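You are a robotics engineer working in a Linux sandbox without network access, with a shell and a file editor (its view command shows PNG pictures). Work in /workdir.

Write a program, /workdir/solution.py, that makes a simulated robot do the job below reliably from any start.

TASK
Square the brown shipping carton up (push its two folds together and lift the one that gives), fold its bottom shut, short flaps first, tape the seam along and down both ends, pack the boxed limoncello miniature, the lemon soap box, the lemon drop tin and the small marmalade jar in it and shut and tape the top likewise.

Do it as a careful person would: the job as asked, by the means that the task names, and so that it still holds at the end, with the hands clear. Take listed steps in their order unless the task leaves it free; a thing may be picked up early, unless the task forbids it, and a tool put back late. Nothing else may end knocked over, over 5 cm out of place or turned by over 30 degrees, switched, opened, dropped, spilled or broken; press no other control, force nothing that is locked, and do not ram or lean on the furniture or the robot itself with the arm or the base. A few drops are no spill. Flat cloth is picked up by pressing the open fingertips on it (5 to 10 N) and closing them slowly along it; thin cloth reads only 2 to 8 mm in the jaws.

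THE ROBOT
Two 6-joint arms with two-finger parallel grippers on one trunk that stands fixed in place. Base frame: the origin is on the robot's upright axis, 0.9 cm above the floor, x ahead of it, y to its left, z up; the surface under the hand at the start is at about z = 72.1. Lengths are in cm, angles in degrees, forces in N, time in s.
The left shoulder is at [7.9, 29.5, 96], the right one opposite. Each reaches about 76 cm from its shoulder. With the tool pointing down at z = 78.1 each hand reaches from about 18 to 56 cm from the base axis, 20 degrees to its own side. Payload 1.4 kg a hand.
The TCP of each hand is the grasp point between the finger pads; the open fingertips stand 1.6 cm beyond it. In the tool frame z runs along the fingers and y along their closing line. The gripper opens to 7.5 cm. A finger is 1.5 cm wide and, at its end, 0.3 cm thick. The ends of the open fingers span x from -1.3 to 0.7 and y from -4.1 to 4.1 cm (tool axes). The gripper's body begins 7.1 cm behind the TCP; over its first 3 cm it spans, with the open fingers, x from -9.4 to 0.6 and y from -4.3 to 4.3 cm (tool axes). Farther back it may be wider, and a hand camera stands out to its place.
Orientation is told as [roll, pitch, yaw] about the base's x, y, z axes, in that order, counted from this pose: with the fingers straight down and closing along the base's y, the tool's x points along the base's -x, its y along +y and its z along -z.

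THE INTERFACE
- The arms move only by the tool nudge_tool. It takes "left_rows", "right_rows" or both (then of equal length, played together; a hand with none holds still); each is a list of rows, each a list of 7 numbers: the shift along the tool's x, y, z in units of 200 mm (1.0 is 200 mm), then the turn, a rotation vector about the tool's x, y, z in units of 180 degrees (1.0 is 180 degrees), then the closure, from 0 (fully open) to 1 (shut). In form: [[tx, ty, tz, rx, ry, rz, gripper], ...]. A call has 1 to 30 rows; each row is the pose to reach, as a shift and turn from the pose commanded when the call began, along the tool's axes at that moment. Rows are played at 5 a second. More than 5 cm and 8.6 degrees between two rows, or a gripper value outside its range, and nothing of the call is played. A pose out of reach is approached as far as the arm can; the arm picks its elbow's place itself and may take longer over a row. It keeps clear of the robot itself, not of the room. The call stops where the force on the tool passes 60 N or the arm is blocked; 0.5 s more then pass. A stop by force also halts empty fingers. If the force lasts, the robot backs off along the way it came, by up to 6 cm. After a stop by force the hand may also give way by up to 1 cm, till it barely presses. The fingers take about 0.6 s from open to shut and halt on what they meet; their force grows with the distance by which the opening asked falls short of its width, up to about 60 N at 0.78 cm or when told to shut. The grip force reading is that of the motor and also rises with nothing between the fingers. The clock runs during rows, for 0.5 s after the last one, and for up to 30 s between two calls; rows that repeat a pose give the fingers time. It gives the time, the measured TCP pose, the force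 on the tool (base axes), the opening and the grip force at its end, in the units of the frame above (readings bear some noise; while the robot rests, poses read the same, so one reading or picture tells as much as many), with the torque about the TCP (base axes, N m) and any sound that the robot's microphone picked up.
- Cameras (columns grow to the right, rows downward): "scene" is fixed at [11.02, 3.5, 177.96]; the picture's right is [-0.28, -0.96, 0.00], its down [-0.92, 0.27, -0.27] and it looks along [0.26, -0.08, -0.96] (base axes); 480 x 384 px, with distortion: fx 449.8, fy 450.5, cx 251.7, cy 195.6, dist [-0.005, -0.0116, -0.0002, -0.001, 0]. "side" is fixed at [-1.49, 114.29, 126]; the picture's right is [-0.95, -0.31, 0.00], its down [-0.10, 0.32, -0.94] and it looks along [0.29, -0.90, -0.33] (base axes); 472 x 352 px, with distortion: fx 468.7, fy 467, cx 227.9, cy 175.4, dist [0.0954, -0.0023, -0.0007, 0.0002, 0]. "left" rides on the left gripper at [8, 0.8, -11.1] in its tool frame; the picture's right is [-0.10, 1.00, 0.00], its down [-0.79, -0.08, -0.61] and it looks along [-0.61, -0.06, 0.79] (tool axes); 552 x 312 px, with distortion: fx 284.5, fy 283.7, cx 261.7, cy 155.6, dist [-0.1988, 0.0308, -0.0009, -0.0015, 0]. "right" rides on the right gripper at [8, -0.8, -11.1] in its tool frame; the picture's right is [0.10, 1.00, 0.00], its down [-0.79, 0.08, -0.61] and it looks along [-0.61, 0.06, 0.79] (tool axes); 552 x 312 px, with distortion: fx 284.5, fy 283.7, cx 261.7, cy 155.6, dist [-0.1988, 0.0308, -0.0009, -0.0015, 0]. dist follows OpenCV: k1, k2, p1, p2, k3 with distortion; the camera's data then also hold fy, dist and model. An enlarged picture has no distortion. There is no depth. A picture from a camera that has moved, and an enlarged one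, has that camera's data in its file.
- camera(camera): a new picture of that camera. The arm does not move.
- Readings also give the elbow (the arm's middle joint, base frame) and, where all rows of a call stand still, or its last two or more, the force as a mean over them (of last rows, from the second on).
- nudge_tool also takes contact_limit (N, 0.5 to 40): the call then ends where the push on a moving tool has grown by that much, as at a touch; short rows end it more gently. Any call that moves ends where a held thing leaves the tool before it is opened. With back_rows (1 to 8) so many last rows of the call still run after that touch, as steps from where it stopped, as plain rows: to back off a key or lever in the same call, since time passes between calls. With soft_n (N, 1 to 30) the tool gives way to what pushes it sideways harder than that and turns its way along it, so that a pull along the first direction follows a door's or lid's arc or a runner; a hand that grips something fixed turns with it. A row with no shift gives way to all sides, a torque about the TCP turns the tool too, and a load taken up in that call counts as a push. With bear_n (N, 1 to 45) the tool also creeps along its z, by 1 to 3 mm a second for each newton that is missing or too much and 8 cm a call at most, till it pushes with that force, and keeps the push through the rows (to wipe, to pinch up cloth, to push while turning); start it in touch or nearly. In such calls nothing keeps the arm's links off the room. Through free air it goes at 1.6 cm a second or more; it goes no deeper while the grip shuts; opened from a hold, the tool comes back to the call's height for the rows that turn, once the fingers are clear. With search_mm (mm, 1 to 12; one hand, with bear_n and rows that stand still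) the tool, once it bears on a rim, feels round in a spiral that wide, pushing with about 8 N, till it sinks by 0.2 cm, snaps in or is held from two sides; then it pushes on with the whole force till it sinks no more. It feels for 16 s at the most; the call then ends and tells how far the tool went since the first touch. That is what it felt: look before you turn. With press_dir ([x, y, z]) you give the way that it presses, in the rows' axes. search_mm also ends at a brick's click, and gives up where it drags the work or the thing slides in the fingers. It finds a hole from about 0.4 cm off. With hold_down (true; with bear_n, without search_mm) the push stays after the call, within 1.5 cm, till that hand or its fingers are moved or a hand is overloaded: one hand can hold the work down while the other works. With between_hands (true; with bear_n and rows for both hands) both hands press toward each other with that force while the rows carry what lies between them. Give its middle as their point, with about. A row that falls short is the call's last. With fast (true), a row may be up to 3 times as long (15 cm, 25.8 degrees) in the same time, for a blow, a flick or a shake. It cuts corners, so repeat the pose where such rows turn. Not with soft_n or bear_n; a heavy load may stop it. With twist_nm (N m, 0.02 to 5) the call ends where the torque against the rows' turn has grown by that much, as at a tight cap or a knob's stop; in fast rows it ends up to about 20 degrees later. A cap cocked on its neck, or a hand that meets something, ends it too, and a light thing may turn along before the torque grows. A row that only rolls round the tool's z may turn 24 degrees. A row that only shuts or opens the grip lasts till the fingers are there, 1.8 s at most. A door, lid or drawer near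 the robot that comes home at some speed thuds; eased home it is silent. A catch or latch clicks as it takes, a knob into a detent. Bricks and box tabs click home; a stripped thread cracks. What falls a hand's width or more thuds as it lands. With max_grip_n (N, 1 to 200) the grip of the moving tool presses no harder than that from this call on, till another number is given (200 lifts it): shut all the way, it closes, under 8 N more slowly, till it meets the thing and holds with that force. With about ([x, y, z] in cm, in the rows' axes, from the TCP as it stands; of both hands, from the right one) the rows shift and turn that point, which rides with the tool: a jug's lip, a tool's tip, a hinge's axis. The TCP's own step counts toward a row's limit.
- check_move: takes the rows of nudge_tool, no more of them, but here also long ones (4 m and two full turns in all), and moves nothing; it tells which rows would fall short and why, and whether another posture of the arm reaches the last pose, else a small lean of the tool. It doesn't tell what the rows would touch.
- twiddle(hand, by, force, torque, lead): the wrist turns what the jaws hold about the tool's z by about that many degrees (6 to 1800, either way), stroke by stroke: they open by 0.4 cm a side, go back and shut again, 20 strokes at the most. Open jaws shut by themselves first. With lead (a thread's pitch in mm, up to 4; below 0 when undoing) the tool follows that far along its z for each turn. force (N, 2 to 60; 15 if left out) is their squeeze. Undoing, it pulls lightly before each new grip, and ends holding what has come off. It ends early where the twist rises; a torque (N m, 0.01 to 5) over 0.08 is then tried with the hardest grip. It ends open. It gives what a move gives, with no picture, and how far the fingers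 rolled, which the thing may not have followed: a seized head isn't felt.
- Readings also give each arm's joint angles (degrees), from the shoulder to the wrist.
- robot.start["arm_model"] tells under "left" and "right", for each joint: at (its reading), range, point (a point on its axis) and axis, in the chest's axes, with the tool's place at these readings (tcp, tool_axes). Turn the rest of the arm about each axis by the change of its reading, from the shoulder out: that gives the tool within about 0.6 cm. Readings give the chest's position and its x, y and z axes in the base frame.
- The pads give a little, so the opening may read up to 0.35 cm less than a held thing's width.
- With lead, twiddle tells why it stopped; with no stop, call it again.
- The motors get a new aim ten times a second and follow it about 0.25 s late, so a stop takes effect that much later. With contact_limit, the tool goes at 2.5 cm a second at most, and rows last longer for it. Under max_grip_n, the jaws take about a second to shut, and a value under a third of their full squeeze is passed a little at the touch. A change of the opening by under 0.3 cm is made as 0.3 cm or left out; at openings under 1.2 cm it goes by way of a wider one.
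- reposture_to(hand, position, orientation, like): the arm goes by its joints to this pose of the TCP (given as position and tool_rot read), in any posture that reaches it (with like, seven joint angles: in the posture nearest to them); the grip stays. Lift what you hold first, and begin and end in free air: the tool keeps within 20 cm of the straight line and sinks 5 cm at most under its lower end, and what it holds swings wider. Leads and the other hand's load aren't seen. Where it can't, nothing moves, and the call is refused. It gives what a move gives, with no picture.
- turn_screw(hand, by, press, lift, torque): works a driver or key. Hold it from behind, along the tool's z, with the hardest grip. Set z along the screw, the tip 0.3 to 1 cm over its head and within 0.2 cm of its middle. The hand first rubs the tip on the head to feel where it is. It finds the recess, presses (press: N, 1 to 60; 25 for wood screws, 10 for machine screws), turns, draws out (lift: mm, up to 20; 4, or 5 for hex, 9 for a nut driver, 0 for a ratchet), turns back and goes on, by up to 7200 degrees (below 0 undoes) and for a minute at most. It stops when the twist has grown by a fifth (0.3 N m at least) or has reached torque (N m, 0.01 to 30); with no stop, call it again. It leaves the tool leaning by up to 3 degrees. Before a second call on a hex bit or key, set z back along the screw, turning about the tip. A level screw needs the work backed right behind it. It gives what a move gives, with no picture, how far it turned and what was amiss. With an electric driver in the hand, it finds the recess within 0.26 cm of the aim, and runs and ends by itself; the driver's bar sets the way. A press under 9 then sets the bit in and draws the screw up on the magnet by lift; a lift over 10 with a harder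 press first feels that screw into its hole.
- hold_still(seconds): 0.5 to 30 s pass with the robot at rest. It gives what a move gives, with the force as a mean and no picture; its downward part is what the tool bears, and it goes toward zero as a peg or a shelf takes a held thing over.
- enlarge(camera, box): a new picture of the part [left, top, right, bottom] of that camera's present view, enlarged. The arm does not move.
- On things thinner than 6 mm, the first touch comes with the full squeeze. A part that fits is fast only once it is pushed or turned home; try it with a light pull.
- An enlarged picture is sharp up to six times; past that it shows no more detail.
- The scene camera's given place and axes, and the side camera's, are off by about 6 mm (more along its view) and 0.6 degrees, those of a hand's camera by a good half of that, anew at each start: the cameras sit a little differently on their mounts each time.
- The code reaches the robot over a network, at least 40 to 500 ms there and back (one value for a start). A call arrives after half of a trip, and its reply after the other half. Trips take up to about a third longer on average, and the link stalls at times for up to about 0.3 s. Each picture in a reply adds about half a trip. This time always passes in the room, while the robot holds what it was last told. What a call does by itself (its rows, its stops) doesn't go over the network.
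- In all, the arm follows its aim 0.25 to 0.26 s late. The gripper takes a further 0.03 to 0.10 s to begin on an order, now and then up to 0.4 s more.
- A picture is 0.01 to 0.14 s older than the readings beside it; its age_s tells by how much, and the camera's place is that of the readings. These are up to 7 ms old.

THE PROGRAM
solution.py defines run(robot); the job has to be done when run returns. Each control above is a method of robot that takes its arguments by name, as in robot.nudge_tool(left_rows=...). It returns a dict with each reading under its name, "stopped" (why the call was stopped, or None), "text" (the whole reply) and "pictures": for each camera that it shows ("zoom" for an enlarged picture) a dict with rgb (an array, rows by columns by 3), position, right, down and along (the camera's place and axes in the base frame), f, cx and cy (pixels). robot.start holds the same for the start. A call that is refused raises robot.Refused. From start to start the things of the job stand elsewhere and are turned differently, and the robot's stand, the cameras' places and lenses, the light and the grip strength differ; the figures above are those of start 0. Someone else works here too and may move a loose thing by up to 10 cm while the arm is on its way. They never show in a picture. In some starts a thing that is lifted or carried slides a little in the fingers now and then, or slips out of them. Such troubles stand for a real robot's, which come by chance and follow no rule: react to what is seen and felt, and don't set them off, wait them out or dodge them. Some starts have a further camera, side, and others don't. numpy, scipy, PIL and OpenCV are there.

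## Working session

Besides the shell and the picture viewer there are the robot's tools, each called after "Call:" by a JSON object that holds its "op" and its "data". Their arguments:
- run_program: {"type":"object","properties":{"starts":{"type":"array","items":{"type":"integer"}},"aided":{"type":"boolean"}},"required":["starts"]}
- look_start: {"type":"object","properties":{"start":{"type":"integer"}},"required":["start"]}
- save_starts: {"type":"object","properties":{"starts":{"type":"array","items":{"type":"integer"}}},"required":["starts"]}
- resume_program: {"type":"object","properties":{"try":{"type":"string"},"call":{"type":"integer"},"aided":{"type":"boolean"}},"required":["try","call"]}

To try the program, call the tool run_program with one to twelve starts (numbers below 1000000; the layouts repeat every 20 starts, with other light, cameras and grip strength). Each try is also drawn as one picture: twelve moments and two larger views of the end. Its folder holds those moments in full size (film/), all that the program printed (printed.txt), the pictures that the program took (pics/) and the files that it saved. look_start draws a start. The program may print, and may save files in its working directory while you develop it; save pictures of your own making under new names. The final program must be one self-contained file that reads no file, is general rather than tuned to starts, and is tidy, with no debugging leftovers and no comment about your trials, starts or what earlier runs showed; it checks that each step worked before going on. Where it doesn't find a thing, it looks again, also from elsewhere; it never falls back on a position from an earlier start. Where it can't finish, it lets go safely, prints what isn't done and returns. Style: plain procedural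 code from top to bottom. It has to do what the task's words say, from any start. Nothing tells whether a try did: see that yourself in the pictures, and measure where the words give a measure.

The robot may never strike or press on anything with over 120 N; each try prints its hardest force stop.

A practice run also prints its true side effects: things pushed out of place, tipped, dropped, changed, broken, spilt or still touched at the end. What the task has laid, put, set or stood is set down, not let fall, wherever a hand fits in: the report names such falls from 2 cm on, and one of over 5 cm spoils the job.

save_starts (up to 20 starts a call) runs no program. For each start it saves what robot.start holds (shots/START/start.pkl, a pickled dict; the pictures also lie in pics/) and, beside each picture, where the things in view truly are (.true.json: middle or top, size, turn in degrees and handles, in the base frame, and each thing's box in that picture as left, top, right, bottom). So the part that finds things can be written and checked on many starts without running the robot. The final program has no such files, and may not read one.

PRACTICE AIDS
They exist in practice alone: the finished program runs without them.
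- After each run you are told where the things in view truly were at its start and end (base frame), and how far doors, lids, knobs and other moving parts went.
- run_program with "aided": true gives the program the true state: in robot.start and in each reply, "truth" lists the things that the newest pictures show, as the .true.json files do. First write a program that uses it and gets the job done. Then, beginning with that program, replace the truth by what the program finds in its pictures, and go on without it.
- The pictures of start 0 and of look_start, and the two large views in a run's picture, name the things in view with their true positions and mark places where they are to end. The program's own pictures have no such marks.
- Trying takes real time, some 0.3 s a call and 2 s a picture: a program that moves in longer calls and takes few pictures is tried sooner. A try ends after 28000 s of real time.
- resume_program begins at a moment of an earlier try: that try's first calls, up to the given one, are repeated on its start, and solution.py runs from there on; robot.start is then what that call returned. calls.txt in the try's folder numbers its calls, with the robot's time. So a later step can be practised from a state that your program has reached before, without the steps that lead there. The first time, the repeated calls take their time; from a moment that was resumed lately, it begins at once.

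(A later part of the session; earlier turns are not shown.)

```bash
cd /workdir && cat src/square.py src/close.py src/main.py
```

```text
# ---------------------------------------------------------------- squaring the carton

FLAT_OUTLINE = outline((-LENGTH / 2, -HEIGHT / 2 - FLAP), (LENGTH / 2 + WIDTH, HEIGHT / 2 + FLAP))
PIN = vec(1, -10.8, 0.3)


def bench_frame():
    """The pose, on the bench, of the middle of the wall that the carton lies on."""
    C = S['carton'] @ pose((-WIDTH / 2 * math.cos(math.radians(S['angle'])), 0, 0))
    return pose(on_bench(C[:3, 3]), C[:3, :3])


def opened(C, angle):
    return C @ pose(fold_place(angle, WIDTH / 2) - (LENGTH / 2, 0, -BOARD)), angle, {}


def fold_place(angle, reach=WIDTH):
    """A point of the wall that rises as the carton opens."""
    return vec(LENGTH / 2 + reach * math.cos(math.radians(angle)), 0, reach * math.sin(math.radians(angle)))


def pushers(lean):
    """Hand rotations in which the flank of the closed fingers faces a fold, with their tips leaning so far along x."""
    return np.array([rot((1, 0, 0), spin) @ rot((0, -1, 0), lean) @ down(yaw) for spin in range(-30, 51, 5) for yaw in (90, -90)])


def rocked(T, C, degrees):
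    return turned(T, at(T, TIP), C[:3, 1], degrees)


def pinning():
    """Tool poses, as seen from the carton, that pin its lower flap."""
    return placed([PIN], slanted(range(0, 91, 10), (35, 45, 55), range(-105, 106, 15)))


def squaring_hands(C):
    """How well the hands can square the carton here, and their rotations: to stop the left fold, push the right one, pin a flap."""
    jobs = (('left', placed([(-11, -1, 0), (-13.2, -1, 0)], pushers(15)), (24, 0, -7), ()),
            ('right', placed([(25, -1, 0.5), (27.8, -1, 0), fold_place(45), fold_place(90)], pushers(-4)), (-24, 0, 0), ()),
            ('left', pinning(), (0, 0, 0), (28, 135)))
    merit, turns = [], []
    for hand, paths, push, angles in jobs:
        bonus = 8 * (utmost(hand, C @ paths[:, 0], (C[:3, :3] @ push, TIP))[1] - 1) if any(push) else 0
        boxes = boxes_but('carton') + [box for angle in angles for box in panels(*opened(C, angle)).values()]
        k, best = choose(hand, C @ paths, bonus - np.abs(paths[:, 0, 2, 0] + 0.3), 1.5, opening=0.1, boxes=boxes, touching=True, partner=False)
        merit.append(best)
        turns.append(paths[k, 0, :3, :3])
    return merit, turns


def squaring_place(now):
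    """The best place to square the carton at, and how much better it is than the present one."""
    places = np.vstack([now, grid_of(np.arange(38, 56, 2), np.arange(-34, 1, 2), np.arange(-134, -79, 6))])
    needed = np.vstack([FLAT_OUTLINE, (-13, -1, 0.5), (29, -2, 0.5), *[(-16, y, 5) for y in range(-12, 13, 4)]])
    room = room_for(bench_pose(places), needed, 5 + 0.9 * np.maximum(needed[:, 0] - LENGTH / 2, 0), 'carton')
    merit = np.minimum(room, 2.5) + 2 * np.minimum(room - 1, 0) - np.linalg.norm((places - (46, -15, -118)) / (4, 12, 12), axis=1)
    merit[0] -= 9 * (abs(now[2] + 107) > 32)
    tried = [(merit[k] + np.minimum(squaring_hands(bench_pose(places[k]))[0], 2).sum(), k) for k in [0, *np.argsort(-merit)[:60]]]
    if S.get('verbose'): print('   squaring place', fm(places[max(tried)[1]], 0), '%.1f room %.1f; now' % (max(tried)[0], room[max(tried)[1]]), fm(now, 0), '%.1f' % tried[0][0])  #dev
    return places[max(tried)[1]], max(tried)[0] - tried[0][0]


def slide_flat_carton(now, goal):
    """A fingertip of each hand presses on the flat carton, and they slide it to the goal, or to a station on a clear way there."""
    detours = np.random.default_rng(0).normal(size=(600, 3)) * np.linspace(0, 1, 600)[:, None]
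    stations = (now + goal) / 2 + detours * (6, 6, 12)
    ways = np.concatenate([np.linspace(now, stations, 8)[1:], np.linspace(stations, goal, 8)[1:-1]])
    room = room_for(bench_pose(ways), FLAT_OUTLINE, 14, 'carton')
    k = np.argmax(np.minimum(room, 1).sum(0) - 2 * np.linalg.norm(detours, axis=1) ** 0.5)
    way = bench_pose(np.linspace(now, goal if k == 0 and abs(goal[2] - now[2]) < 60 else stations[k], 7))
    spots, turns, paths, bonus = grid_of((-8, -2, 4, 10, 15), (-9, -3, 3, 9), 0.8), gripping(slanted(range(0, 360, 20), (10, 20, 30, 40, 50), range(0, 360, 20)), -UP), {}, {}
    for hand in HANDS:
        aside = SIDE[hand] * (spots - (3, 0, 0)) @ way[3, 1, :3]
        paths[hand] = np.concatenate([placed([at(C, p) for C in way], turns) for p in spots[aside > 3]])
        bonus[hand] = np.repeat(aside[aside > 3] / 8, len(turns)) - paths[hand][:, 0, 2, 2]
    paths = choose_pair(paths, bonus, 3, opening=0.1, touching=True, boxes=boxes_but('carton'))
    paths = {hand: path for hand, path in paths.items() if merits(hand, path[None], opening=0.1, touching=True, boxes=boxes_but('carton')) > 1}
    for hand in paths:
        travel(hand, eased(hand, shifted(paths[hand][0], 4 * UP)), 0.1)
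    move(speed=4, wait=2, **{hand: [path[0], pressing(hand, path[0], (-8 * UP, TIP))] for hand, path in paths.items()})
    pulls = {hand: 3 * unit(path[1, :3, 3] - path[0, :3, 3]) for hand, path in paths.items()}
    for k in (1, 2, 3, 4, 5, 6, 6, 6):
        move(speed=5, **{hand: pressing(hand, path[k], (pulls[hand] - 7 * UP, TIP)) for hand, path in paths.items()})
        pulls = {hand: np.clip(pulls[hand] + (path[k] - measured(hand))[:3, 3] * (1.2, 1.2, 0), -9, 9) for hand, path in paths.items()}
    move(speed=8, **{hand: [measured(hand), eased(hand, shifted(measured(hand), 5 * UP))] for hand in paths})
    note_carton(*opened(way[-1], FLAT_ANGLE))
    see_flat_carton(on_bench(S['carton'][:3, 3]), 22)


def place_flat_carton(tolerance):
    """Slides the flat carton till it lies about as well for squaring as it can."""
    for _ in range(6):
        C = bench_frame()
        now = vec(*C[:2, 3], wrap(heading(C[:3, 0]) + 110) - 110)
        goal, gain = squaring_place(now)
        if gain < tolerance:
            break
        slide_flat_carton(now, goal)


def tip_distance():
    return np.linalg.norm(at(measured('left'), TIP) - at(measured('right'), TIP))


def push_folds(newtons):
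    """The hands push the two folds together, rocking till they bear evenly on them, and the right one lifts its fold as it gives."""
    C = bench_frame()
    (stop, push, _), along = squaring_hands(C)[1], C[:3, 0]
    stop, start = C @ placed((-11.7, -1, 0), stop), C @ placed((27.8, -1, 0), push)
    travel('left', eased('left', shifted(stop, 4 * UP - 1.5 * along)), 0.1)
    move(speed=5, left=[shifted(stop, UP - 1.5 * along), shifted(stop, -1.5 * along), pressing('left', stop, (-3 * UP, TIP))])
    travel('right', eased('right', shifted(start, 4 * UP)), 0.1)
    move(speed=3, right=[start, shifted(start, -4 * along)])

    def squeeze(angle, strength=12, left=0, right=0):
        T = C @ placed(fold_place(angle) - (1.2, 1, 0.5), push)
        thrust = unit(at(stop, TIP) - at(T, TIP)) * strength
        move(speed=4, turn_speed=10, wait=2, left=pressing('left', rocked(stop, C, left), (-thrust * (1, 1, 0) - 7 * UP, TIP)),
             right=pressing('right', rocked(T, C, right), (thrust, TIP)))
        if S.get('verbose', 0) > 1: print('%d,%d,%d %.0f/%.0f d%.1f:%.1f' % (angle, left, right, -force('left') @ along, force('right') @ along, tip_distance(), true_carton()[1]), end=' | ')  #dev
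        return tip_distance()

    flat = squeeze(FLAT_ANGLE)
    for left, right in ((0, 0), (-6, 0), (6, 0), (-6, -3), (6, -3), (-6, 3), (6, 3), (0, 0)):
        squeeze(7, newtons, left, right)
    squeeze(20, 15)
    gave = squeeze(38) < flat - 1
    for angle in (54, 68, 82) if gave else (20, FLAT_ANGLE):
        squeeze(angle, 10)
    shot()  #dev
    move(speed=6, right=list(C @ placed([fold_place(65, 15), fold_place(40, 16), fold_place(20, 17.5)], push)) if gave else start,
         left=pressing('left', stop, (-3 * UP, TIP)))
    move(speed=8, left=[stop, eased('left', shifted(stop, 6 * UP - 2 * along))], right=eased('right', shifted(S['aim']['right'], 3 * UP)))
    note_carton(*opened(C, 30 if gave else FLAT_ANGLE))
    see_carton(spread=2.5, angle_spread=15)


def overbend():
    """With the lower flap pinned, pushes the walls so far past square that they spring back to square."""
    C, now = bench_frame(), S['angle']
    angles = np.r_[np.linspace(now - 12, 136, 9), 120, 100, 82]
    states = [opened(C, a) for a in np.maximum(angles, now)]
    points = [fold_place(a) - fold_place(max(a, 90), 2.2) + fold_place(0, 0) for a in angles]
    pushes = placed(points, gripping(slanted(range(90, 271, 15), (10, 20, 30, 40), range(0, 360, 15)), vec(-1, 0, 0)))
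    pair = choose_pair({'left': C @ pinning().repeat(len(angles), 1), 'right': C @ pushes}, {'left': 0, 'right': -pushes[:, 0, 0, 2]},
                       opening=0.1, touching=True, **surroundings(states, ['right', 'back']))
    pin, way = pair['left'][0], pair['right']
    thrusts = [C[:3, :3] @ rot((0, -1, 0), a) @ UP * np.clip(a - rest, 0, 54) / 6 for a, rest in zip(angles, np.repeat((now, 85), (9, 3)))]
    travel('left', pin @ pose((0, 0, -5)), 0.1)
    move(speed=4, left=[shifted(pin, 1.2 * UP), pin, pressing('left', pin, (-17 * UP, TIP))])
    travel('right', shifted(way[0], 2 * C[:3, 0]), 0.1)
    for part, wait in ((slice(9), 6), (slice(9, None), 0)):
        move(speed=7, wait=wait, right=[pressing('right', T, (thrust, TIP)) for T, thrust in zip(way[part], thrusts[part])],
             left=[pressing('left', pin, (-thrust * (1, 1, 0) - 17 * UP, TIP)) for thrust in thrusts[part]])
        if wait and S.get('verbose', 0) > 1: shot(); dbg('', 'right', TIP, C, ' '); true_carton('pushed')  #dev
    move(speed=6, left=[pin, pin @ pose((0, 0, -5))], right=shifted(way[-1], 4 * C[:3, 0] + 3 * UP))
    note_carton(*opened(C, 88))
    see_carton(spread=2, angle_spread=12)


def square_up():
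    for attempt in range(8):
        if S['angle'] < 10:
            place_flat_carton(1 + attempt)
        if S['angle'] < 22:
            push_folds(22 + attempt)
        elif S['angle'] < 86.5 and S['carton'][2, 2] > 0.9:
            overbend()
        else:
            return
    raise Failed('the carton does not stay square')
# ---------------------------------------------------------------- shutting an end

def taping_place(end):
    """A place for the carton where the gun has a clear run over it, passing just in front of the left arm that holds it."""
    places = grid_of(range(32, 56), range(-36, -3), (4, 7))
    away = places[:, :2] - FEET['left'][:2]
    places[:, 2] += np.degrees(np.arctan2(away[:, 1], away[:, 0]))
    gun = [(25, 0, 17), (-34, 0, 12) if end == 'bottom' else (19, 0, 8)]
    merit = roominess(places, np.vstack([STANDING_OUTLINE, gun]), [0] * len(STANDING_OUTLINE) + [50, 50])
    merit -= np.maximum(np.linalg.norm(away, axis=1) - 60, 0) / 3 + np.linalg.norm((places - (45, -15, -46)) / (12, 12, 20), axis=1)
    stations = [gun_over(end, *place) for place in ((-3 - END_WALL, -4), (-END_WALL, 1), (END_WALL, 1), (END_WALL, -LEGS[end]))] + [cutting(end, 26)]
    paths = standing(end, places)[:, None] @ inv(S['carton']) @ stations @ GUN_GRIP
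    return places[choose('right', paths, merit, 4, opening=GUN_HANDLE, boxes=boxes_but('carton', 'gun'), partner=False)[0]]


def free_place(liked, leeway):
    """The place for the carton that is nearest to the liked one and leaves it room."""
    places = liked + grid_of(range(-12, 13), range(-20, 21), range(-12, 13, 4))
    return places[np.argmax(roominess(places) - np.linalg.norm((places - liked) / leeway, axis=1))]


def least_fold(flaps):
    return min(S['folds'].get(flap, 0) for flap in flaps)


def fold_short_flaps(end, angle):
    """Bends the two flaps a little, each by itself, and then pushes both in so far; if they jam, one after the other."""
    flaps, jammed = [(wall, end) for wall in SHORT], False
    for _ in range(8):
        flap, (propped, _) = sorted(flaps, key=lambda f: least_fold([f]))
        if least_fold([flap]) > resting_angle(angle) - 13:
            return
        if least_fold([flap]) < 13:
            bend(flap, 60)
        else:
            jammed |= not push_flaps(SHORT, end, angle, propped if jammed else None)
        see_carton(flaps=[f for f in flaps if not 35 < least_fold([f]) < 50])
    raise Failed('the short %s flaps do not stay folded' % end)


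def fold_long_flaps(end):
    for _ in range(6):
        wall, propped = sorted(LONG, key=lambda w: least_fold([(w, end)]))
        if least_fold([(wall, end)]) > 38:
            return
        push_flaps(LONG, end, 88, propped)
        see_carton(flaps=[(wall, end), (propped, end)])
    raise Failed('the long %s flaps do not stay folded' % end)


def shut_bottom():
    stand_carton('bottom')
    if least_fold([(wall, 'bottom') for wall in LONG]) < 13:
        shift_carton('bottom', taping_place('bottom'))
        fold_short_flaps('bottom', 118)
        for wall in SHORT:
            crease((wall, 'bottom'), 158)
            see_carton()
        shift_carton('bottom', taping_place('bottom'))
    fold_long_flaps('bottom')


def shut_top():
    """The goods leave room to crease only one short flap; the other is held down while the first long flap goes over it."""
    for _ in range(3):
        if least_fold([('front', 'top')]) < 13:
            shift_carton('top', free_place(vec(42, -18, -83), (4, 6, 8)))
            fold_short_flaps('top', 108)
            crease(('right', 'top'), 158)
            see_carton()
            bend_over(('front', 'top'), 52, ('left', 'top'))
            see_carton(flaps=[('front', 'top')])
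    if least_fold([('back', 'top')]) < 13:
        shift_carton('top', taping_place('top'))
    fold_long_flaps('top')


def tape_end(end):
    """Tapes the seam, unless a whole run of the gun has been heard already, and looks whether the tape holds."""
    if S['taped'] != end:
        if least_fold([(wall, end) for wall in LONG]) == 90 and not tape_shows(end):
            see_carton(flaps=[(wall, end) for wall in LONG])
        shift_carton(end, taping_place(end), 2.5)
        fold_long_flaps(end)
        take_gun()
        S['taped'] = end if tape_seam(end) else None
        park('left')
        lay_gun()
        see_carton()
    if not (S['taped'] and tape_shows(end)):
        S['taped'] = None
        raise Failed('the tape does not hold the %s shut' % end)
    look_at_legs(end)  #dev
# ---------------------------------------------------------------- the job

def get_ready():
    """Finds all things, and calibrates arms and cameras on the flat carton."""
    see_flat_carton(on_bench((40, -20)), 40, 1)
    survey()
    place_flat_carton(4)
    calibrate()
    survey()
    S['gun home'] = S['poses']['gun']


def let_go(hands=HANDS):
    """Lays back what the hands hold and takes them clear of everything."""
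    for hand in hands:
        T = measured(hand)
        away = eased(hand, shifted(T, (0, SIDE[hand], 3)) @ pose((0, 0, -4))) if clearance(hand, T)[1] < 4 else T
        if S['held'][hand] is None:
            release(hand, gap(hand) + 2, [away])
        else:
            move(speed=6, **{hand: [T, away]})
    park(*(hand for hand in HANDS if S['held'][hand] is None))
    if S['held']['right'] is not None and 'gun' not in S['things']:
        lay_gun()
    elif any(load is not None for load in S['held'].values()):
        set_down(*S['taken'])
    park(*HANDS)


def take_stock():
    """Sees how the carton stands after a step was broken off, and where the gun lies if it has slipped."""
    K = S['carton']
    flaps = [(wall, end) for wall in WALLS for end in ENDS if ENDS[end] * K[2, 1] > 0.9 and S['folds'].get((wall, end), 0) < 75]
    see_carton(spread=2.5, angle_spread=3 if S['folds'] else 30, flaps=flaps)
    if 'gun' not in S['things']:
        see_thing('gun', 30)


STEPS = (('find the things', get_ready), ('square the carton', square_up), ('fold the bottom shut', shut_bottom),
         ('tape the bottom', tape_end, 'bottom'), ('pack the goods', pack_goods), ('fold the top shut', shut_top),
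         ('tape the top', tape_end, 'top'), ('put the tape gun back', put_gun_back))


def managed(step, *details):
    """Does a step and tells whether it worked."""
    try:
        step(*details)
    except (Failed, S['robot'].Refused) as trouble:
        print('Trouble:', trouble)
        print(whence(trouble)); look()  #dev
        return False
    return True


def accomplished(step, *details):
    """Tries a step up to five times, letting go and looking at the carton after each failure."""
    for _ in range(5):
        if managed(step, *details):
            return True
        free = any(managed(let_go, hands) for hands in (HANDS, HANDS[::-1], HANDS))
        if not (free and (step is get_ready or managed(take_stock))):
            break
    return False


def run(robot):
    begin(robot)
    dev_begin(robot, STATE)  #dev
    for k, (_, *step) in enumerate(STEPS):
        if k < S.get('step', 0): continue  #dev
        if not accomplished(*step):
            print('Not done:', ', '.join(name for name, *_ in STEPS[k:]))
            return
        S['step'] = k + 1; checkpoint(str(k + 1))  #dev
    managed(let_go)
    print('The carton is packed, and taped at both ends.')
```

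```bash
cd /workdir && cat src/handle.py
```

```text
# ---------------------------------------------------------------- turning the carton and folding its flaps

SHORT, LONG = ('left', 'right'), ('front', 'back')
FLAP_GAP, DROOP = 3.5, 7
STANDING_OUTLINE = outline((-LENGTH / 2, -WIDTH / 2), (LENGTH / 2, WIDTH / 2))


def resting(K, angle=90.0, folds=None):
    """The pose, raised or lowered till the carton stands on the bench."""
    lowest = min(at(T, CUBE * half)[:, 2].min() for T, half in panels(K, angle, S['folds'] if folds is None else folds).values())
    return shifted(K, (S['table'] - lowest) * UP)


def standing(end, place):
    """The carton's pose with this end up at a place on the bench, or a stack of them."""
    return bench_pose(place) @ shifted(resting(pose(R=rot((1, 0, 0), 90 * ENDS[end]))), -S['table'] * UP)


def carton_place():
    return vec(*S['carton'][:2, 3], wrap(heading(S['carton'][:3, 0]) + 90) - 90)


def roominess(places, points=STANDING_OUTLINE, overhang=0):
    """A merit for how free the carton would stand at each of these places."""
    room = room_for(bench_pose(places), points, overhang, 'carton')
    return np.minimum(room, 3) + 3 * np.minimum(room - 1.2, 0)


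def fit_carton(view, guess, spread, angle_spread, flaps):
    """How well the carton fits a view when it is about in this state (pose, angle, folds), and its state then."""
    K, angle, folds = guess

    def state(v):
        bent = {**folds, **dict(zip(flaps, v[4:]))}
        return resting(shifted(turned(K, K[:3, 3], UP, v[2]), (*v[:2], 0)), v[3], bent), v[3], bent

    found, share, _ = fit_edges(lambda v: (list(panels(*state(v)).values()), [view['pose']]), [0, 0, 0, angle] + [folds.get(flap, 0) for flap in flaps],
                                [spread, spread, 4 * spread, angle_spread] + [15] * len(flaps), [view], (45, 20, 8, 3, 2))
    return share, state(found)


def agreement(view, state):
    """By how much the carton's edges that show in a view outweigh those that don't."""
    boxes = list(panels(*state).values())
    which, local, normal, cues = edge_marks(view, view['pose'], boxes)
    return (edge_scores(view, project(view, mark_places(boxes, which, local))[0], normal, cues, 1.5).max(1) - 0.42).sum()


def brownest_place(view, near):
    """The middle of the largest patch of card round a point."""
    hidden = view['hidden'].copy()
    for T, half in boxes_but('carton'):
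        paint(hidden, view, at(T, CUBE * (half + 1.5)))
    away = np.linalg.norm((MAP - near)[..., :2], axis=-1)
    seen = (from_above(view, hidden, near[2], 1) == 0) & (MAP @ S['edge'][0] > S['edge'][1]) & (away < 40)
    warmth = from_above(view, view['warmth'], near[2])
    card = np.where(seen, warmth > np.percentile(warmth[seen], 30) + 0.12, 0.1)
    amount = ndimage.gaussian_filter(card, 9 / MAP_CELL) - (away / 100) ** 2
    return MAP.reshape(-1, 3)[amount.argmax()] + near[2] * UP


def see_carton(spread=1.5, angle_spread=2.0, flaps=()):
    """Finds the carton again, first where it should be and then anywhere near, with its squareness and these flaps' angles."""
    park(*HANDS)
    poses, dice = S.pop('tipping', [S['carton']]), np.random.default_rng(0)
    view = look('scene', poses[0][:3, 3], 26)
    keep_sight([view], poses, spread, angle_spread, flaps); tries = 0  #dev
    fits = [fit_carton(view, (K, S['angle'], S['folds']), spread, angle_spread, flaps) for K in poses]
    if max(share for share, _ in fits) < 0.55:
        middle = brownest_place(look(), poses[0][:3, 3])
        view = look('scene', middle, 26)
        axis = poses[0][:3, 0] * np.sign(np.cross(UP, middle - poses[0][:3, 3]) @ poses[0][:3, 0])
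        for wide in np.linspace(0, 1, 50) ** 0.5:
            for K in poses + [turned(poses[0], middle, axis, 90)] * int(wide > 0.6):
                K = pose(middle + 2.5 * wide * dice.normal(size=3), rot(UP, 35 * wide * dice.normal()) @ K[:3, :3])
                fits.append(fit_carton(view, (K, S['angle'] + 15 * wide * dice.normal(), S['folds']), 3, angle_spread + 8, flaps))
                tries += 1  #dev
            if max(share for share, _ in fits) > max(0.42, 0.7 - 0.5 * wide):
                break
    share, (K, angle, folds) = max(fits, key=lambda fit: fit[0])
    if share < 0.32:
        raise Failed('the carton is not to be seen')
    for flap in flaps:
        folds[flap] = max((folds[flap], *np.linspace(0, folds[flap] - 12 * np.sign(folds[flap]), 20)),
                          key=lambda a: agreement(view, (K, angle, {**folds, flap: a})) + 3 * (a == folds[flap]))
    note_carton(K, angle, folds)
    dbg_sight(flaps, share, tries)  #dev


def surroundings(states, handled=()):
    """Settings for the clearance of a path along which the carton goes through these states (pose, angle, folds)."""
    shapes = [panels(*state) for state in states]
    moving = {name: (np.array([shape[name][0] for shape in shapes]), half) for name, (_, half) in shapes[0].items()}
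    still = [box for name, thing in S['things'].items() if name != 'carton' for box in thing]
    return {'boxes': still + [box for name, box in moving.items() if name not in handled], 'handled': [moving[name] for name in handled]}


def flap_grips(flap, bent=0.0):
    """Tool poses, in the carton's frame, that hold a flap by its faces, the way out from it and how they are liked."""
    F, half = panels(np.eye(4), S['angle'], {flap: S['folds'].get(flap, 0) + bent})[flap]
    out = vec(0, ENDS[flap[1]], 0)
    return [(F @ placed(out * (FLAP / 2 - 2.8) + (along * (half[0] - 2.5), 0, 0), rot(UP, slant) @ axes(-out, (side, 0, 0))), F[:3, :3] @ out,
             -abs(along) - abs(slant) / 60) for along in np.linspace(-1, 1, 7) for slant in range(-80, 81, 10) for side in (1, -1)]


def carton_way(K, goal, lift):
    """Ten poses from one to the other. To be stood up, the carton is tipped about its far edge, carried as it hangs, and tipped on."""
    if K[2, :3] @ goal[2, :3] > 0.9:
        return [K] + [shifted(between(K, goal, t), lift * UP) for t in np.linspace(0, 1, 8)] + [goal]
    edge = -np.round(goal[2, :3]) * (HEIGHT / 2 + FLAP * (goal[2, 1] < 0)) - np.round(K[2, :3]) * WIDTH / 2
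    swung = pose(R=rot(UP, heading(goal[:3, 0]) - heading(K[:3, 0]))) @ K
    way = []
    for k, (slide, rise) in enumerate(zip((0, 0, 0, 0, 0.15, 0.5, 0.85, 1, 1, 1), (0, 0, 0, 0, 2.5, 3, 2.5, 1.5, 0.3, 0))):
        R = between(K, swung, slide)[:3, :3] @ swung[:3, :3].T @ between(swung, goal, k / 9)[:3, :3]
        way.append(shifted(resting(placed((1 - slide) * at(K, edge) + slide * at(goal, edge), R, edge), S['angle']), rise * UP))
    return way


def plan_carry(K, goal, flaps, opening):
    """The best way to take the carton from one pose to another: merit, hand, its path, and the first and last step with shut jaws."""
    tipping, empty = K[2, :3] @ goal[2, :3] < 0.9, all(name in S['poses'] for name in GOODS)
    way = carton_way(K, goal, 3.5 if empty else 1.6)
    scene = surroundings([(T, S['angle'], S['folds']) for T in [K] + way + [goal]])
    G, out, liking = (np.array(part) for part in zip(*(hold for flap in flaps for hold in flap_grips(flap))))
    liking -= np.repeat([1.5 * empty * (wall in SHORT) for wall, _ in flaps], len(G) // len(flaps))
    hanging = np.array([hold[0] for flap in flaps for hold in flap_grips(flap, -DROOP * (empty and not tipping))])
    exact = np.array(way) @ np.stack([G] + [hanging] * 8 + [G], 1)
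    loose = [(a, b) for a in range(4 if abs(K[2, 1]) < 0.5 else 1) for b in (8, 9)] if tipping else [(0, 9)]
    paths = []
    for first, last in loose:
        R = exact[:, np.clip(np.arange(10), first, last), :3, :3]
        held = pose(exact[..., :3, 3] - exact[..., :3, 2] + R[..., 2], R)[:, [0, *range(10), 9]]
        held[:, 0, :3, 3] += 5 * out @ K[:3, :3].T
        held[:, -1, :3, 3] += 4.5 * out @ goal[:3, :3].T
        paths.append(held)
    paths, bonus = np.concatenate(paths), np.concatenate([liking - 0.2 * first - 0.4 * (9 - last) for first, last in loose])
    picks = {hand: choose(hand, paths, bonus, 2, opening=opening, partner=False, **scene) for hand in HANDS}
    hand = max(HANDS, key=lambda h: picks[h][1])
    k, merit = picks[hand]
    return merit, hand, list(paths[k]), *loose[k // len(G)]


def carry_carton(goals, flaps):
    """A hand takes the carton by one of these flaps and sets it down in one of these poses."""
    K, opening = S['carton'], 6.5
    plans = [(*plan_carry(K, resting(goal, S['angle']), flaps, opening), resting(goal, S['angle'])) for goal in goals]
    merit, hand, path, first, last, goal = max(plans, key=lambda plan: plan[0])
    S['did'] = 'carry %s %.1f %d-%d to %s' % (hand[0], merit, first, last, fm([*goal[:2, 3], heading(goal[:3, 0])], 0))  #dev
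    park(other(hand))
    travel(hand, path[0], opening)
    if K[2, :3] @ goal[2, :3] < 0.9:
        S['tipping'] = [goal, K]
    move(speed=6, **{hand: path[1:first + 2]})
    grip(wait=5, **{hand: 0})
    if gap(hand) > 0.1:
        follow(8, **{hand: path[first + 2:10] + path[9:last + 2]})
        release(hand, opening, path[-2:])
        note_carton(goal, S['angle'])
    else:
        S['did'] += ' MISSED'  #dev
        release(hand, opening, [eased(hand, shifted(path[first + 1], 5 * UP))])
    see_carton(angle_spread=4)


def slide_carton(goal):
    """Fingertips clasp the end walls of the standing carton and slide it."""
    K, steps = S['carton'], (0, 0, 0.25, 0.5, 0.75, 1, 1)
    way = [between(K, goal, t) for t in steps]
    turns = slanted(range(0, 360, 15), range(20, 69, 8), range(0, 360, 15))
    paths = {hand: placed([at(T, (-SIDE[hand] * (LENGTH / 2 + 3 * (k in (0, 6))), 0, 0)) + 1.5 * UP for k, T in enumerate(way)],
                          gripping(turns, SIDE[hand] * way[3][:3, 0])) for hand in HANDS}
    paths = choose_pair(paths, dict.fromkeys(HANDS, 0), opening=0.1, touching=True, **surroundings([(T, S['angle'], S['folds']) for T in way]))
    for hand in HANDS:
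        travel(hand, paths[hand][0], 0.1)
    clasp = {hand: [pressing(hand, T, (7 * SIDE[hand] * C[:3, 0], TIP)) for T, C in zip(paths[hand], way)] for hand in HANDS}
    move(speed=4, **{hand: [paths[hand][1], *clasp[hand][1:-1], *paths[hand][-2:]] for hand in HANDS})
    note_carton(goal, S['angle'])
    see_carton()


def shift_carton(end, place, leeway=1.0):
    """Takes the standing carton to a place, by an upright flap if there is one."""
    flaps = [(wall, end) for wall in WALLS if S['folds'].get((wall, end), 0) < 38]
    for attempt in range(3):
        if np.linalg.norm((carton_place() - place) / (2, 2, 5)) < leeway + attempt:
            return
        if flaps:
            carry_carton([standing(end, place)], flaps)
        else:
            slide_carton(standing(end, place))


def gripping(turns, push):
    """Those of the hand rotations in which the pads, and not the smooth edge of the fingers, meet what is pushed this way."""
    return turns[np.abs(turns[:, :, 0] @ push + 0.17) < 0.25]


def lay_carton():
    """Fingertips clasp the end walls off their middle and lift; the carton swings with the left hand and is lowered on to its side."""
    K = S['carton']
    goal = resting(K @ pose(R=rot((1, 0, 0), -90)) @ pose((0, -2, 0)))
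    upper, axis = np.sign(goal[2, 2]), K[:3, 0]
    edge, grasp = vec(0, HEIGHT / 2 + FLAP, -upper * WIDTH / 2), vec(0, -1, upper * 4.8)
    stages = np.array([(0, 0, 0, 3), (0, 0, 0, 0), (0.2, 0.2, 0.8, 0), (0.5, 0.8, 1.5, 0), (0.7, 1, 2, 0), (0.85, 1, 1, 0), (1, 1, -0.3, 0), (1, 1, 0, 3)])
    way = [placed((1 - slide) * at(K, edge) + slide * at(goal, edge) + rise * UP, between(K, goal, turn)[:3, :3], edge) for turn, slide, rise, _ in stages]
    turns = slanted(range(0, 360, 10), range(20, 90, 7), range(0, 360, 12))
    rolls = np.array([rot(UP, np.sign(rotvec(goal[:3, :3] @ K[:3, :3].T) @ axis) * 110 * turn) for turn in stages[:, 0]])
    turns = {'left': turns[turns[:, :, 2] @ axis > 0.91][:, None] @ rolls, 'right': gripping(turns, -axis)[:, None]}
    points = {hand: np.array([at(T, grasp - (SIDE[hand] * (LENGTH / 2 + off), 0, 0)) for T, off in zip(way, stages[:, 3])]) for hand in HANDS}
    paths = choose_pair({hand: pose(points[hand] - turns[hand] @ TIP, turns[hand]) for hand in HANDS},
                        {hand: 4 * SIDE[hand] * turns[hand][:, 0, :, 2] @ axis for hand in HANDS},
                        opening=0.1, touching=True, **surroundings([(T, S['angle'], S['folds']) for T in way]))
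    for hand in HANDS:
        travel(hand, paths[hand][0], 0.1)
    S['tipping'] = [goal, K]
    clasp = {hand: [pressing(hand, T, (7 * SIDE[hand] * axis, TIP)) for T in paths[hand]] for hand in HANDS}
    move(speed=4, wait=2, **{hand: [paths[hand][1], clasp[hand][1]] for hand in HANDS})
    miss = dict.fromkeys(HANDS, np.zeros(3))
    for k in (2, 2, 3, 3, 4, 5, 6):
        move(speed=5, turn_speed=20, **{hand: shifted(clasp[hand][k], miss[hand] * (k < 6)) for hand in HANDS})
        for hand in HANDS:
            short = points[hand][k] - at(measured(hand), TIP)
            miss[hand] = np.clip(miss[hand] + 0.7 * (short - axis * (short @ axis)), -2, 2)
    move(speed=5, **{hand: list(paths[hand][-2:]) for hand in HANDS})
    note_carton(goal, S['angle'])
    see_carton()


def stand_carton(end):
    """Turns the carton till it stands with this end up."""
    for _ in range(6):
        K = S['carton']
        if ENDS[end] * K[2, 1] > 0.9:
            return
        if ENDS[end] * K[2, 1] < -0.9:
            lay_carton()
            continue
        goals = []
        for turn in (-15, 0, 15):
            shifts = grid_of(range(-8, 9, 2), range(-8, 9, 2), turn)
            merit = roominess(carton_place() + shifts) - np.linalg.norm(shifts[:, :2], axis=1) / 4
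            goals.append(standing(end, carton_place() + shifts[merit.argmax()]))
        carry_carton(goals, [('back' if K[2, 2] > 0 else 'front', end)])
    raise Failed('the carton does not stand with its %s up' % end)


def flap_point(flap, angle, along, radius, side=1.0):
    """A point just off the outer face (with side -1, the inner one) of a flap that stands at this angle."""
    return at(panels(S['carton'], S['angle'], {flap: angle})[flap][0], (along, ENDS[flap[1]] * (radius - FLAP / 2), -0.48 * side))


def best_hand(paths, bonus=0.0, enough=2.0, hands=HANDS, **settings):
    """The hand that can best follow one of these paths, and that path's number; the other hand is parked."""
    picks = {hand: choose(hand, np.array(paths), bonus, enough, partner=False, **settings) for hand in hands}
    hand = max(hands, key=lambda h: picks[h][1])
    park(other(hand))
    return hand, picks[hand][0]


def with_flap(flap, angle):
    return S['carton'], S['angle'], {**S['folds'], flap: angle}


def bend_paths(flap, angle):
    """The ways for a hand to take a flap and bend it, how they are liked, and the carton's states along them."""
    now, rest = S['folds'].get(flap, 0.0), resting_angle(angle)
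    states = [with_flap(flap, a) for a in (now, *np.linspace(now, angle, 5), rest, rest)]
    turns = [panels(*state)[flap][0] @ inv(panels(*states[0])[flap][0]) @ S['carton'] for state in states]
    grips = flap_grips(flap)
    paths = [[T @ shifted(G, 4.5 * out * (k in (0, 7))) for k, T in enumerate(turns)] for G, out, _ in grips]
    return np.array(paths), np.array([liking / 3 for _, _, liking in grips]), states


def bend_along(hand, path):
    travel(hand, path[0], FLAP_GAP)
    move(speed=6, **{hand: path[1]})
    grip(wait=5, **{hand: 0})
    move(speed=6, turn_speed=25, wait=2, **{hand: list(path[2:6])})
    shot(None, 16); S['did'] = 'bend'  #dev
    move(speed=6, turn_speed=25, **{hand: path[6]})
    grip(**{hand: FLAP_GAP})
    move(speed=8, **{hand: path[7]})


def bend(flap, angle):
    """A hand takes a flap by its faces and turns it about its crease."""
    paths, bonus, states = bend_paths(flap, angle)
    hand, k = best_hand(paths, bonus, opening=FLAP_GAP, **surroundings(states))
    bend_along(hand, paths[k])
    note_carton(*states[-1])
    park(hand)


def bend_over(flap, angle, short):
    """The left hand pushes a short flap level and holds it there, while the right hand bends a long flap over it."""
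    now, places = S['folds'][short], (-2, 0, 2)
    note_carton(*with_flap(short, 95))
    paths, bonus, states = bend_paths(flap, angle)
    turns = slanted(range(0, 360, 15), (16, 24, 32, 40, 48), range(0, 360, 20))
    pins = np.concatenate([placed([flap_point(short, 95, along, 4.8)] * len(states), turns) for along in places])
    pair = choose_pair({'left': pins, 'right': paths}, {'left': -2 * pins[:, 0, 2, 2], 'right': bonus}, opening=FLAP_GAP, touching=True,
                       **surroundings(states, [short]))
    along = at(inv(panels(S['carton'], S['angle'])[short][0]) @ pair['left'][0], TIP)[0]
    way = placed([flap_point(short, a, along, 4.8) for a in np.linspace(now - 20, 100, 8)], pair['left'][0, :3, :3])
    note_carton(*with_flap(short, now))
    travel('left', way[0], 0.1)
    follow(left=way[1:])
    note_carton(*states[0])
    bend_along('right', pair['right'])
    note_carton(*states[-1])
    park('right')
    move(speed=5, left=[way[-3], way[-3] @ pose((0, 0, -8))])
    note_carton(*with_flap(short, 84))
    park('left')


def resting_angle(angle):
    """How far a flap stays bent after it has been bent so far."""
    return 0.6 * angle - 5 * np.sign(angle)


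def push_flaps(walls, end, angle, propped=None):
    """The closed fingers push two opposite flaps in or out, or one while the other's wall is propped; tells whether they gave.

    A short flap and its prop are pushed near the carton's two sharp corners, which squares it and lets the flap pass the long walls."""
    squaring, sense, most = propped in SHORT, np.sign(angle), 14 if propped else 9
    walls = dict(zip(HANDS, sorted(walls, key=lambda wall: -panels(S['carton'])[wall][0][1, 3])))
    flaps = {hand: (wall, end) for hand, wall in walls.items() if wall != propped}
    now = {hand: S['folds'].get(flaps.get(hand), 0.0) for hand in HANDS}

    def points(hand, first, last, count):
        if hand not in flaps:
            return [flap_point((propped, end), 0, 5.5 * squaring, -2, sense * (1 if count > 1 else 5))] * count
        return [flap_point(flaps[hand], a, 2.5 * squaring, np.interp(a, (-10, 10, 60, 95), (4.8, 5.8, 5.8, 4.8)), sense)
                for a in np.linspace(first, last, count)]

    def directions(hand, done):
        """The way through the flap and the way along it to its edge."""
        flap = walls[hand], end
        F = panels(S['carton'], S['angle'], {flap: (hand in flaps) * np.interp(done, (0, 1), (now[hand] - 10 * sense, angle))})[flap][0]
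        return np.array([sense * F[:3, 2], ENDS[end] * F[:3, 1]])

    states = [(S['carton'], S['angle'], {**S['folds'], **{flap: now[hand] + t * (angle - now[hand]) for hand, flap in flaps.items()}})
              for t in (0, *np.linspace(0, 1, 6))]
    turns = slanted(range(0, 360, 15), (8, 16, 24, 32, 40, 48, 56, 64), range(0, 360, 20))
    paths = {hand: placed(points(hand, now[hand] - 22 * sense, 0, 1) + points(hand, now[hand], angle, 6), turns) for hand in HANDS}
    liking = {hand: -2 * turns[:, 2, 2] - 3 * np.clip(turns[:, :, 0] @ directions(hand, 0.2)[0] - 0.2, 0, 0.3) for hand in HANDS}
    paths = choose_pair(paths, liking, opening=0.1, touching=True, **surroundings(states, flaps.values()))
    for hand in HANDS:
        travel(hand, paths[hand][0], 0.1)
    count, push, k = 5 + int(max(abs(angle - now[hand]) for hand in flaps) / 9), dict.fromkeys(flaps, np.zeros(2)), 0
    ways = {hand: points(hand, now[hand] - 10 * sense, angle, count) for hand in HANDS}
    peak = np.zeros(2)  #dev
    for _ in range(5 * count):
        i = min(k, count - 1)
        frames = {hand: directions(hand, i / (count - 1)) for hand in HANDS}
        forces = {hand: push[hand] @ frames[hand] for hand in flaps}
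        for hand in walls.keys() - flaps:
            forces[hand] = frames[hand][0] * max(-forces[other(hand)] @ frames[hand][0], squaring * push[other(hand)][0])
        move(speed=6, **{hand: pressing(hand, placed(ways[hand][i], paths[hand][0, :3, :3]), (forces[hand], TIP)) for hand in HANDS})
        short = {hand: frames[hand] @ (ways[hand][i] - at(measured(hand), TIP)) for hand in flaps}
        peak = np.max([peak, *np.abs(list(push.values()))], 0)  #dev
        k += all(short[hand][0] <= 0.7 and (abs(short[hand][1]) < 1.2 or abs(push[hand][1]) == 6) for hand in flaps)
        if k == count + 2 or any(short[hand][0] > 0.7 and push[hand][0] == most for hand in flaps):
            break
        for hand, (behind, low) in short.items():
            push[hand] = np.clip(push[hand] * (1, 0.9) + (2.5 * behind, 2 * (low - np.clip(low, -0.4, 0.4))), (0, -6), (most, 6))
    shot(seam_point(end, 0, 3), 16); S['did'] = '%s %s %d/%d' % (propped or 'pair', fm([*np.ravel(list(push.values())), *peak], 0), k, count + 2)  #dev
    reached = {hand: np.interp(k, (1, count), (now[hand] - 10 * sense, angle)) for hand in flaps}
    rest = {hand: sense * max(sense * now[hand], sense * resting_angle(reached[hand])) for hand in flaps}
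    move(speed=8, **{hand: list(placed(points(hand, reached[hand], rest[hand] - 20 * sense, 8), paths[hand][0, :3, :3]))
                     if hand in flaps else paths[hand][0] for hand in HANDS})
    note_carton(S['carton'], S['angle'], {**S['folds'], **{flap: rest[hand] for hand, flap in flaps.items()}})
    park(*HANDS)
    return k >= count


def crease(flap, angle):
    """The open jaws go down over a bent flap and its wall and press the two together."""
    now, radius = S['folds'][flap], 4.6
    angles = [now - 25, now, 100, 125]
    inward = panels(S['carton'], S['angle'])[flap[0]][0][:3, 2]
    paths, spots, bonus = [], [], []
    for side in (1, -1):
        for along in (-4.5, -3, -1.5, 0, 1.5, 3, 4.5):
            for tilt in range(-30, 31, 5):
                for lean in (-8, 0, 8):
                    R = axes(-UP, np.cross(UP, side * inward)) @ rot((1, 0, 0), lean) @ rot((0, 1, 0), tilt)
                    spots.append((side, along))
                    paths.append(placed([flap_point(flap, a, along, radius) for a in angles], R, TIP + (0, side * 3.9, 0)))
                    bonus.append(-abs(tilt) / 30 - abs(lean) / 10)
    hand, k = best_hand(paths, np.array(bonus), opening=FULL_GAP, touching=True, **surroundings([with_flap(flap, max(a, now)) for a in angles], [flap]))
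    path, (side, along) = list(paths[k]), spots[k]
    travel(hand, path[0], FULL_GAP)
    move(speed=4, **{hand: [pressing(hand, T, (-5 * (a > now) * UP, TIP)) for T, a in zip(path[1:], angles[1:])]})
    opening = radius * math.sin(math.radians(angle)) + BOARD
    T = placed(flap_point(flap, angle, along, radius, 0.4), path[0][:3, :3], TIP + (0, side * opening / 2, 0))
    move(speed=3, gaps={hand: opening}, wait=4, **{hand: pressing(hand, T, (-4 * UP, TIP))})
    shot(None, 16); S['did'] = 'crease %s %.1f/%.1f' % (hand[0], gap(hand), opening)  #dev
    move(speed=3, gaps={hand: FULL_GAP}, **{hand: path[-1]})
    move(speed=8, **{hand: shifted(path[-1], 10 * UP)})
    note_carton(*with_flap(flap, resting_angle(angle)))


def seam_point(end, along, rise=0.0):
    return at(S['carton'], (along, ENDS[end] * (HEIGHT / 2 + BOARD / 2 + rise), 0))
```

```bash
cd /workdir && cat src/survey.py && cat runs/099_start19/log.txt | cut -c1-200 | grep -n -i -E "gun|Trouble|Not done" | head -70
```

```text
# ---------------------------------------------------------------- what is where

BULK = {'gun': [(pose((0, 0, 2.9)), (5, 5, 2.9)), (pose((8, -4.5, 2.9)), (3.8, 2.8, 2.9)), (pose((-12.3, -2.75, 2.9)), (6.5, 1.4, 1.8))],
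        'board': [(pose(), (9.5, 14, 0.85))], 'leaflet': [(pose(SHEET_SLOPE @ (0, 15, -5), SHEET_SLOPE), (21, 15, 6))]}
ALIKE = {'flat carton': 0.45, 'gun': 0.55, **dict.fromkeys(GOODS, 0.58)}


def note_carton(K, angle, folds=None):
    S['carton'], S['angle'] = K, angle
    S['folds'] = S['folds'] if folds is None else folds
    S['things']['carton'] = list(panels(K, angle, S['folds']).values())


def note_thing(name, G):
    """G is the thing's pose on what it lies on."""
    S['poses'][name], bulk = G, BULK.get(name) or [(pose(S['sizes'][name] * UP / 2), S['sizes'][name] / 2)]
    S['things'][name] = [(G @ T, vec(*half)) for T, half in bulk]


def boxes_but(*names):
    return [box for name, thing in S['things'].items() if name not in names for box in thing]


def on_bench(p):
    return vec(*p[:2], S['table'])


def underlay(p):
    """The point of the board or else of the bench that lies under a point."""
    p = on_bench(p)
    return p + sum(box[1] * UP for box in S['things'].get('board', ()) if box_distance(p, box) < 0)


def views_on(middle, radius):
    """Views of a place, one after the other: the scene camera's, then those of the hands from several sides."""
    park(*HANDS)
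    yield look('scene', middle, radius)
    for hand in sorted(HANDS, key=lambda h: -SIDE[h] * middle[1]):
        for T in viewpoints(hand, middle, 3):
            yield look_from(hand, T)
        park(hand)


def apart_from(view, name):
    """The view, with the other known things that might be mistaken for this one hidden."""
    hidden = view['hidden'].copy()
    for T, half in boxes_but(name, 'board', 'leaflet', 'carton' if name == 'flat carton' else None):
        paint(hidden, view, at(T, CUBE * half))
    return {**view, 'hidden': hidden}


def seek(name, middle, reach, views=()):
    """The pose of a thing that is within reach of a point. New views are taken till one shows it well, or several agree on it."""
    middle, finds = np.array(middle), []
    for view in itertools.chain(views, views_on(middle, reach + 8)):
        score, G, parts = spot(apart_from(view, name), name, [middle], reach)
        hidden = sample(view['hidden'], project(view, at(G, [points.mean(0) for _, points in parts]))[0], 1)
        if S.get('verbose', 0) > (score > ALIKE[name] and parts is LOOKS[name][1] and view['owner'] == 'scene'): print('   seek', name, view['owner'], '%.2f' % score, fm(G[:3, 3]), '%.0f' % heading(G[:3, 0]), hidden.sum(), len(parts))  #dev
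        expected = name != 'gun' or (name in S['poses'] and apart(G, S['poses'][name])[1] < 20)
        if not hidden[0] or (expected and not hidden[-1]):
            finds.append((score, G, parts))
            agreeing = [find for find in finds if apart(find[1], G)[0] < 2]
            score, G, parts = max(agreeing, key=lambda find: find[0])
            if score > ALIKE[name] - 0.05 * min(len(agreeing) - 1, 3):
                S['sizes'][name] = np.ptp(parts[0][1], axis=0).round(2)
                park(*HANDS)
                return G
        elif score > ALIKE[name]:
            middle[:] = G[:3, 3]
    raise Failed('the %s is not to be seen' % name)


def see_thing(name, reach=15):
    """Finds a thing again, on the board or on the bench."""
    G = seek(name, underlay(S['poses'][name][:3, 3]), reach)
    under = underlay(G[:3, 3])
    note_thing(name, G if abs(G[2, 3] - under[2]) < 0.3 else seek(name, under, 3))


def glance_at(name):
    """Notes where a thing lies now, if the scene camera shows it."""
    middle = underlay(S['poses'][name][:3, 3])
    score, G, _ = spot(apart_from(look('scene', middle, 23), name), name, [middle], 15)
    if score > ALIKE[name]:
        note_thing(name, pose(underlay(G[:3, 3]), G[:3, :3]))


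def see_close(hand, name):
    """The hand's camera looks at the thing that it is about to take; tells whether this lies about where it was."""
    before, view = S['poses'][name], look(hand)
    score, G, _ = spot(apart_from(view, name), name, [before[:3, 3]], 11)
    keep_close(view, name, before, score, G)  #dev
    distance, angle = apart(G, before)
    there = distance < 1.8 and (score > 0.48 if name in GOODS else score > 0.3 and (angle < 25 or score < 0.5))
    if there and name in GOODS:
        note_thing(name, pose(G[:3, 3], before[:3, :3]))
    return there


def see_flat_carton(middle, reach, height_spread=0.01):
    """Finds the flat carton; its size in the picture tells the bench's height."""
    G = seek('flat carton', middle, reach)
    view = look('scene', G[:3, 3])
    found = fit_edges(lambda v: (list(panels(lying(*v[:3], FLAT_ANGLE, v[3]), FLAT_ANGLE).values()), [view['pose']]),
                      (*G[:2, 3], heading(G[:3, 0]), S['table']), (1, 1, 3, height_spread), [view], (20, 8, 3, 2))[0]
    S['table'] = found[3]
    note_carton(lying(*found[:3], FLAT_ANGLE, found[3]), FLAT_ANGLE)
    return view


def see_bench_edge(view):
    """The line that best parts the grey bench top from what is in front of it: its normal and distance."""
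    seen = from_above(view, view['hidden'], S['table'], 1) == 0
    tint = from_above(view, tints(view['rgb']), S['table'])
    tint -= np.median(tint[seen & (np.abs(MAP[..., :2] - (52, -30)) < (18, 35)).all(-1)], 0)
    grey = (np.abs(tint[..., 1:].sum(-1)) < 0.15) & (np.abs(tint[..., 1]) < 0.08) & (tint[..., 0] > -0.25)
    near = (np.abs(MAP[..., :2] - (25, -22)) < (25, 42)).all(-1)
    votes, lines = np.where(seen, 2.0 * grey - 1, -0.02)[near], []
    for yaw in range(-40, 41):
        counts, steps = np.histogram(MAP[near] @ -toward(yaw), 160, (-80, 0), weights=votes)
        lines.append((counts.cumsum().max(), yaw, -steps[1 + counts.cumsum().argmax()]))
    return toward(max(lines)[1]), max(lines)[2]


def survey():
    """Finds all that lies round the flat carton."""
    park(*HANDS)
    view, middle = look(), on_bench(S['carton'][:3, 3])
    for box in S['things']['carton']:
        paint(view['hidden'], view, at(box[0], CUBE * box[1]))
    score, G, _ = spot(view, 'leaflet', [on_bench((x, y)) for x in (58, 74, 90) for y in range(-52, 30, 16)], 12, range(-140, -39, 8))
    if S.get('verbose', 0) > (score > 0.35): print('   leaflet %.2f' % score, fm(G[:3, 3]), '%.0f' % heading(G[:3, 0]))  #dev
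    if score > 0.3:
        note_thing('leaflet', G)
    note_thing('gun', seek('gun', middle - (0, 35, 0), 42, [view]))
    beside = seek('soap box', middle + (0, 35, 0.85), 38, [view])[:3, 3]
    views = [look('scene', beside, 30)]
    for name in GOODS:
        note_thing(name, seek(name, beside, 27, views))
        paint(view['hidden'], view, at(S['poses'][name], 1.2 * LOOKS[name][1][0][1]))
    note_thing('board', spot(view, 'board', [on_bench(np.mean([S['poses'][name][:3, 3] for name in GOODS], 0))], 9)[1])
    paint(view['hidden'], view, at(S['poses']['board'], LOOKS['board'][1][0][1]))
    S['edge'] = see_bench_edge(view)


def outline(low, high, z=0.5):
    """Points along the sides of a rectangle."""
    return np.array([(x, y, z) for i, x in enumerate(np.linspace(low[0], high[0], 11)) for k, y in enumerate(np.linspace(low[1], high[1], 9))
                     if i in (0, 10) or k in (0, 8)])


def room_for(places, points, overhang, *ignored):
    """How far these points of a thing keep from the other things, and from hanging so far over the bench's edge, at each place."""
    points = places[..., None, :3, 3] + points @ np.swapaxes(places[..., :3, :3], -1, -2)
    free = points @ S['edge'][0] - S['edge'][1] + overhang
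    for box in boxes_but(*ignored) + [PLATE]:
        free = np.minimum(free, box_distance(points, box))
    return free.min(-1)


def grid_of(*values):
    return np.stack(np.meshgrid(*values, indexing='ij'), -1).reshape(-1, len(values)).astype(float)


def bench_pose(place):
    """The pose for a place (x, y, yaw) on the bench, or a stack of them."""
    place = np.asarray(place, float)
    R = Rotation.from_euler('z', place[..., 2:].reshape(-1, 1), degrees=True).as_matrix().reshape(place.shape + (3,))
    return pose(place * (1, 1, 0) + S['table'] * UP, R)
1:   seek gun right 0.49 (65.7 -40.4 73.5) 60 0.0 6
2:   seek gun right 0.58 (67.5 -38.6 73.5) 55 0.0 6
26:   gun move [ -8.   2. -10.] room 11.7
27:   close gun 0.46 (-0.8 -1.2) 146
28:   gun move [ -8.  -2. -10.] room 15.0
29:   close gun 0.49 (-0.7 -1.3) 144
30:   gun move [-8.  4.  0.] room 10.8
31:   gun move [-10.   0.   0.] room 13.1
32:   gun move [-12.   0.  10.] room 12.6
33:   gun grip 2.18
91:   close gun 0.63 (0.7 0.3) 1
92:   gun grip 2.18
100:   close gun 0.49 (-1.0 -1.0) 147
101:Trouble: the tape gun is not back in its place
102:   FAILED [1210] put_gun_back:1834
104:   close gun 0.51 (-1.3 0.0) 143
105:Trouble: the tape gun is not back in its place
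106:   FAILED [1256] put_gun_back:1834
108:   close gun 0.46 (-1.5 -1.0) 145
109:Trouble: the tape gun is not back in its place
110:   FAILED [1295] put_gun_back:1834
112:   close gun 0.47 (-1.8 -0.7) 144
113:Trouble: the tape gun is not back in its place
114:   FAILED [1334] put_gun_back:1834
116:   close gun 0.47 (-2.2 -0.2) 144
117:Trouble: the tape gun is not back in its place
118:   FAILED [1373] put_gun_back:1834
120:Not done: put the tape gun back
```

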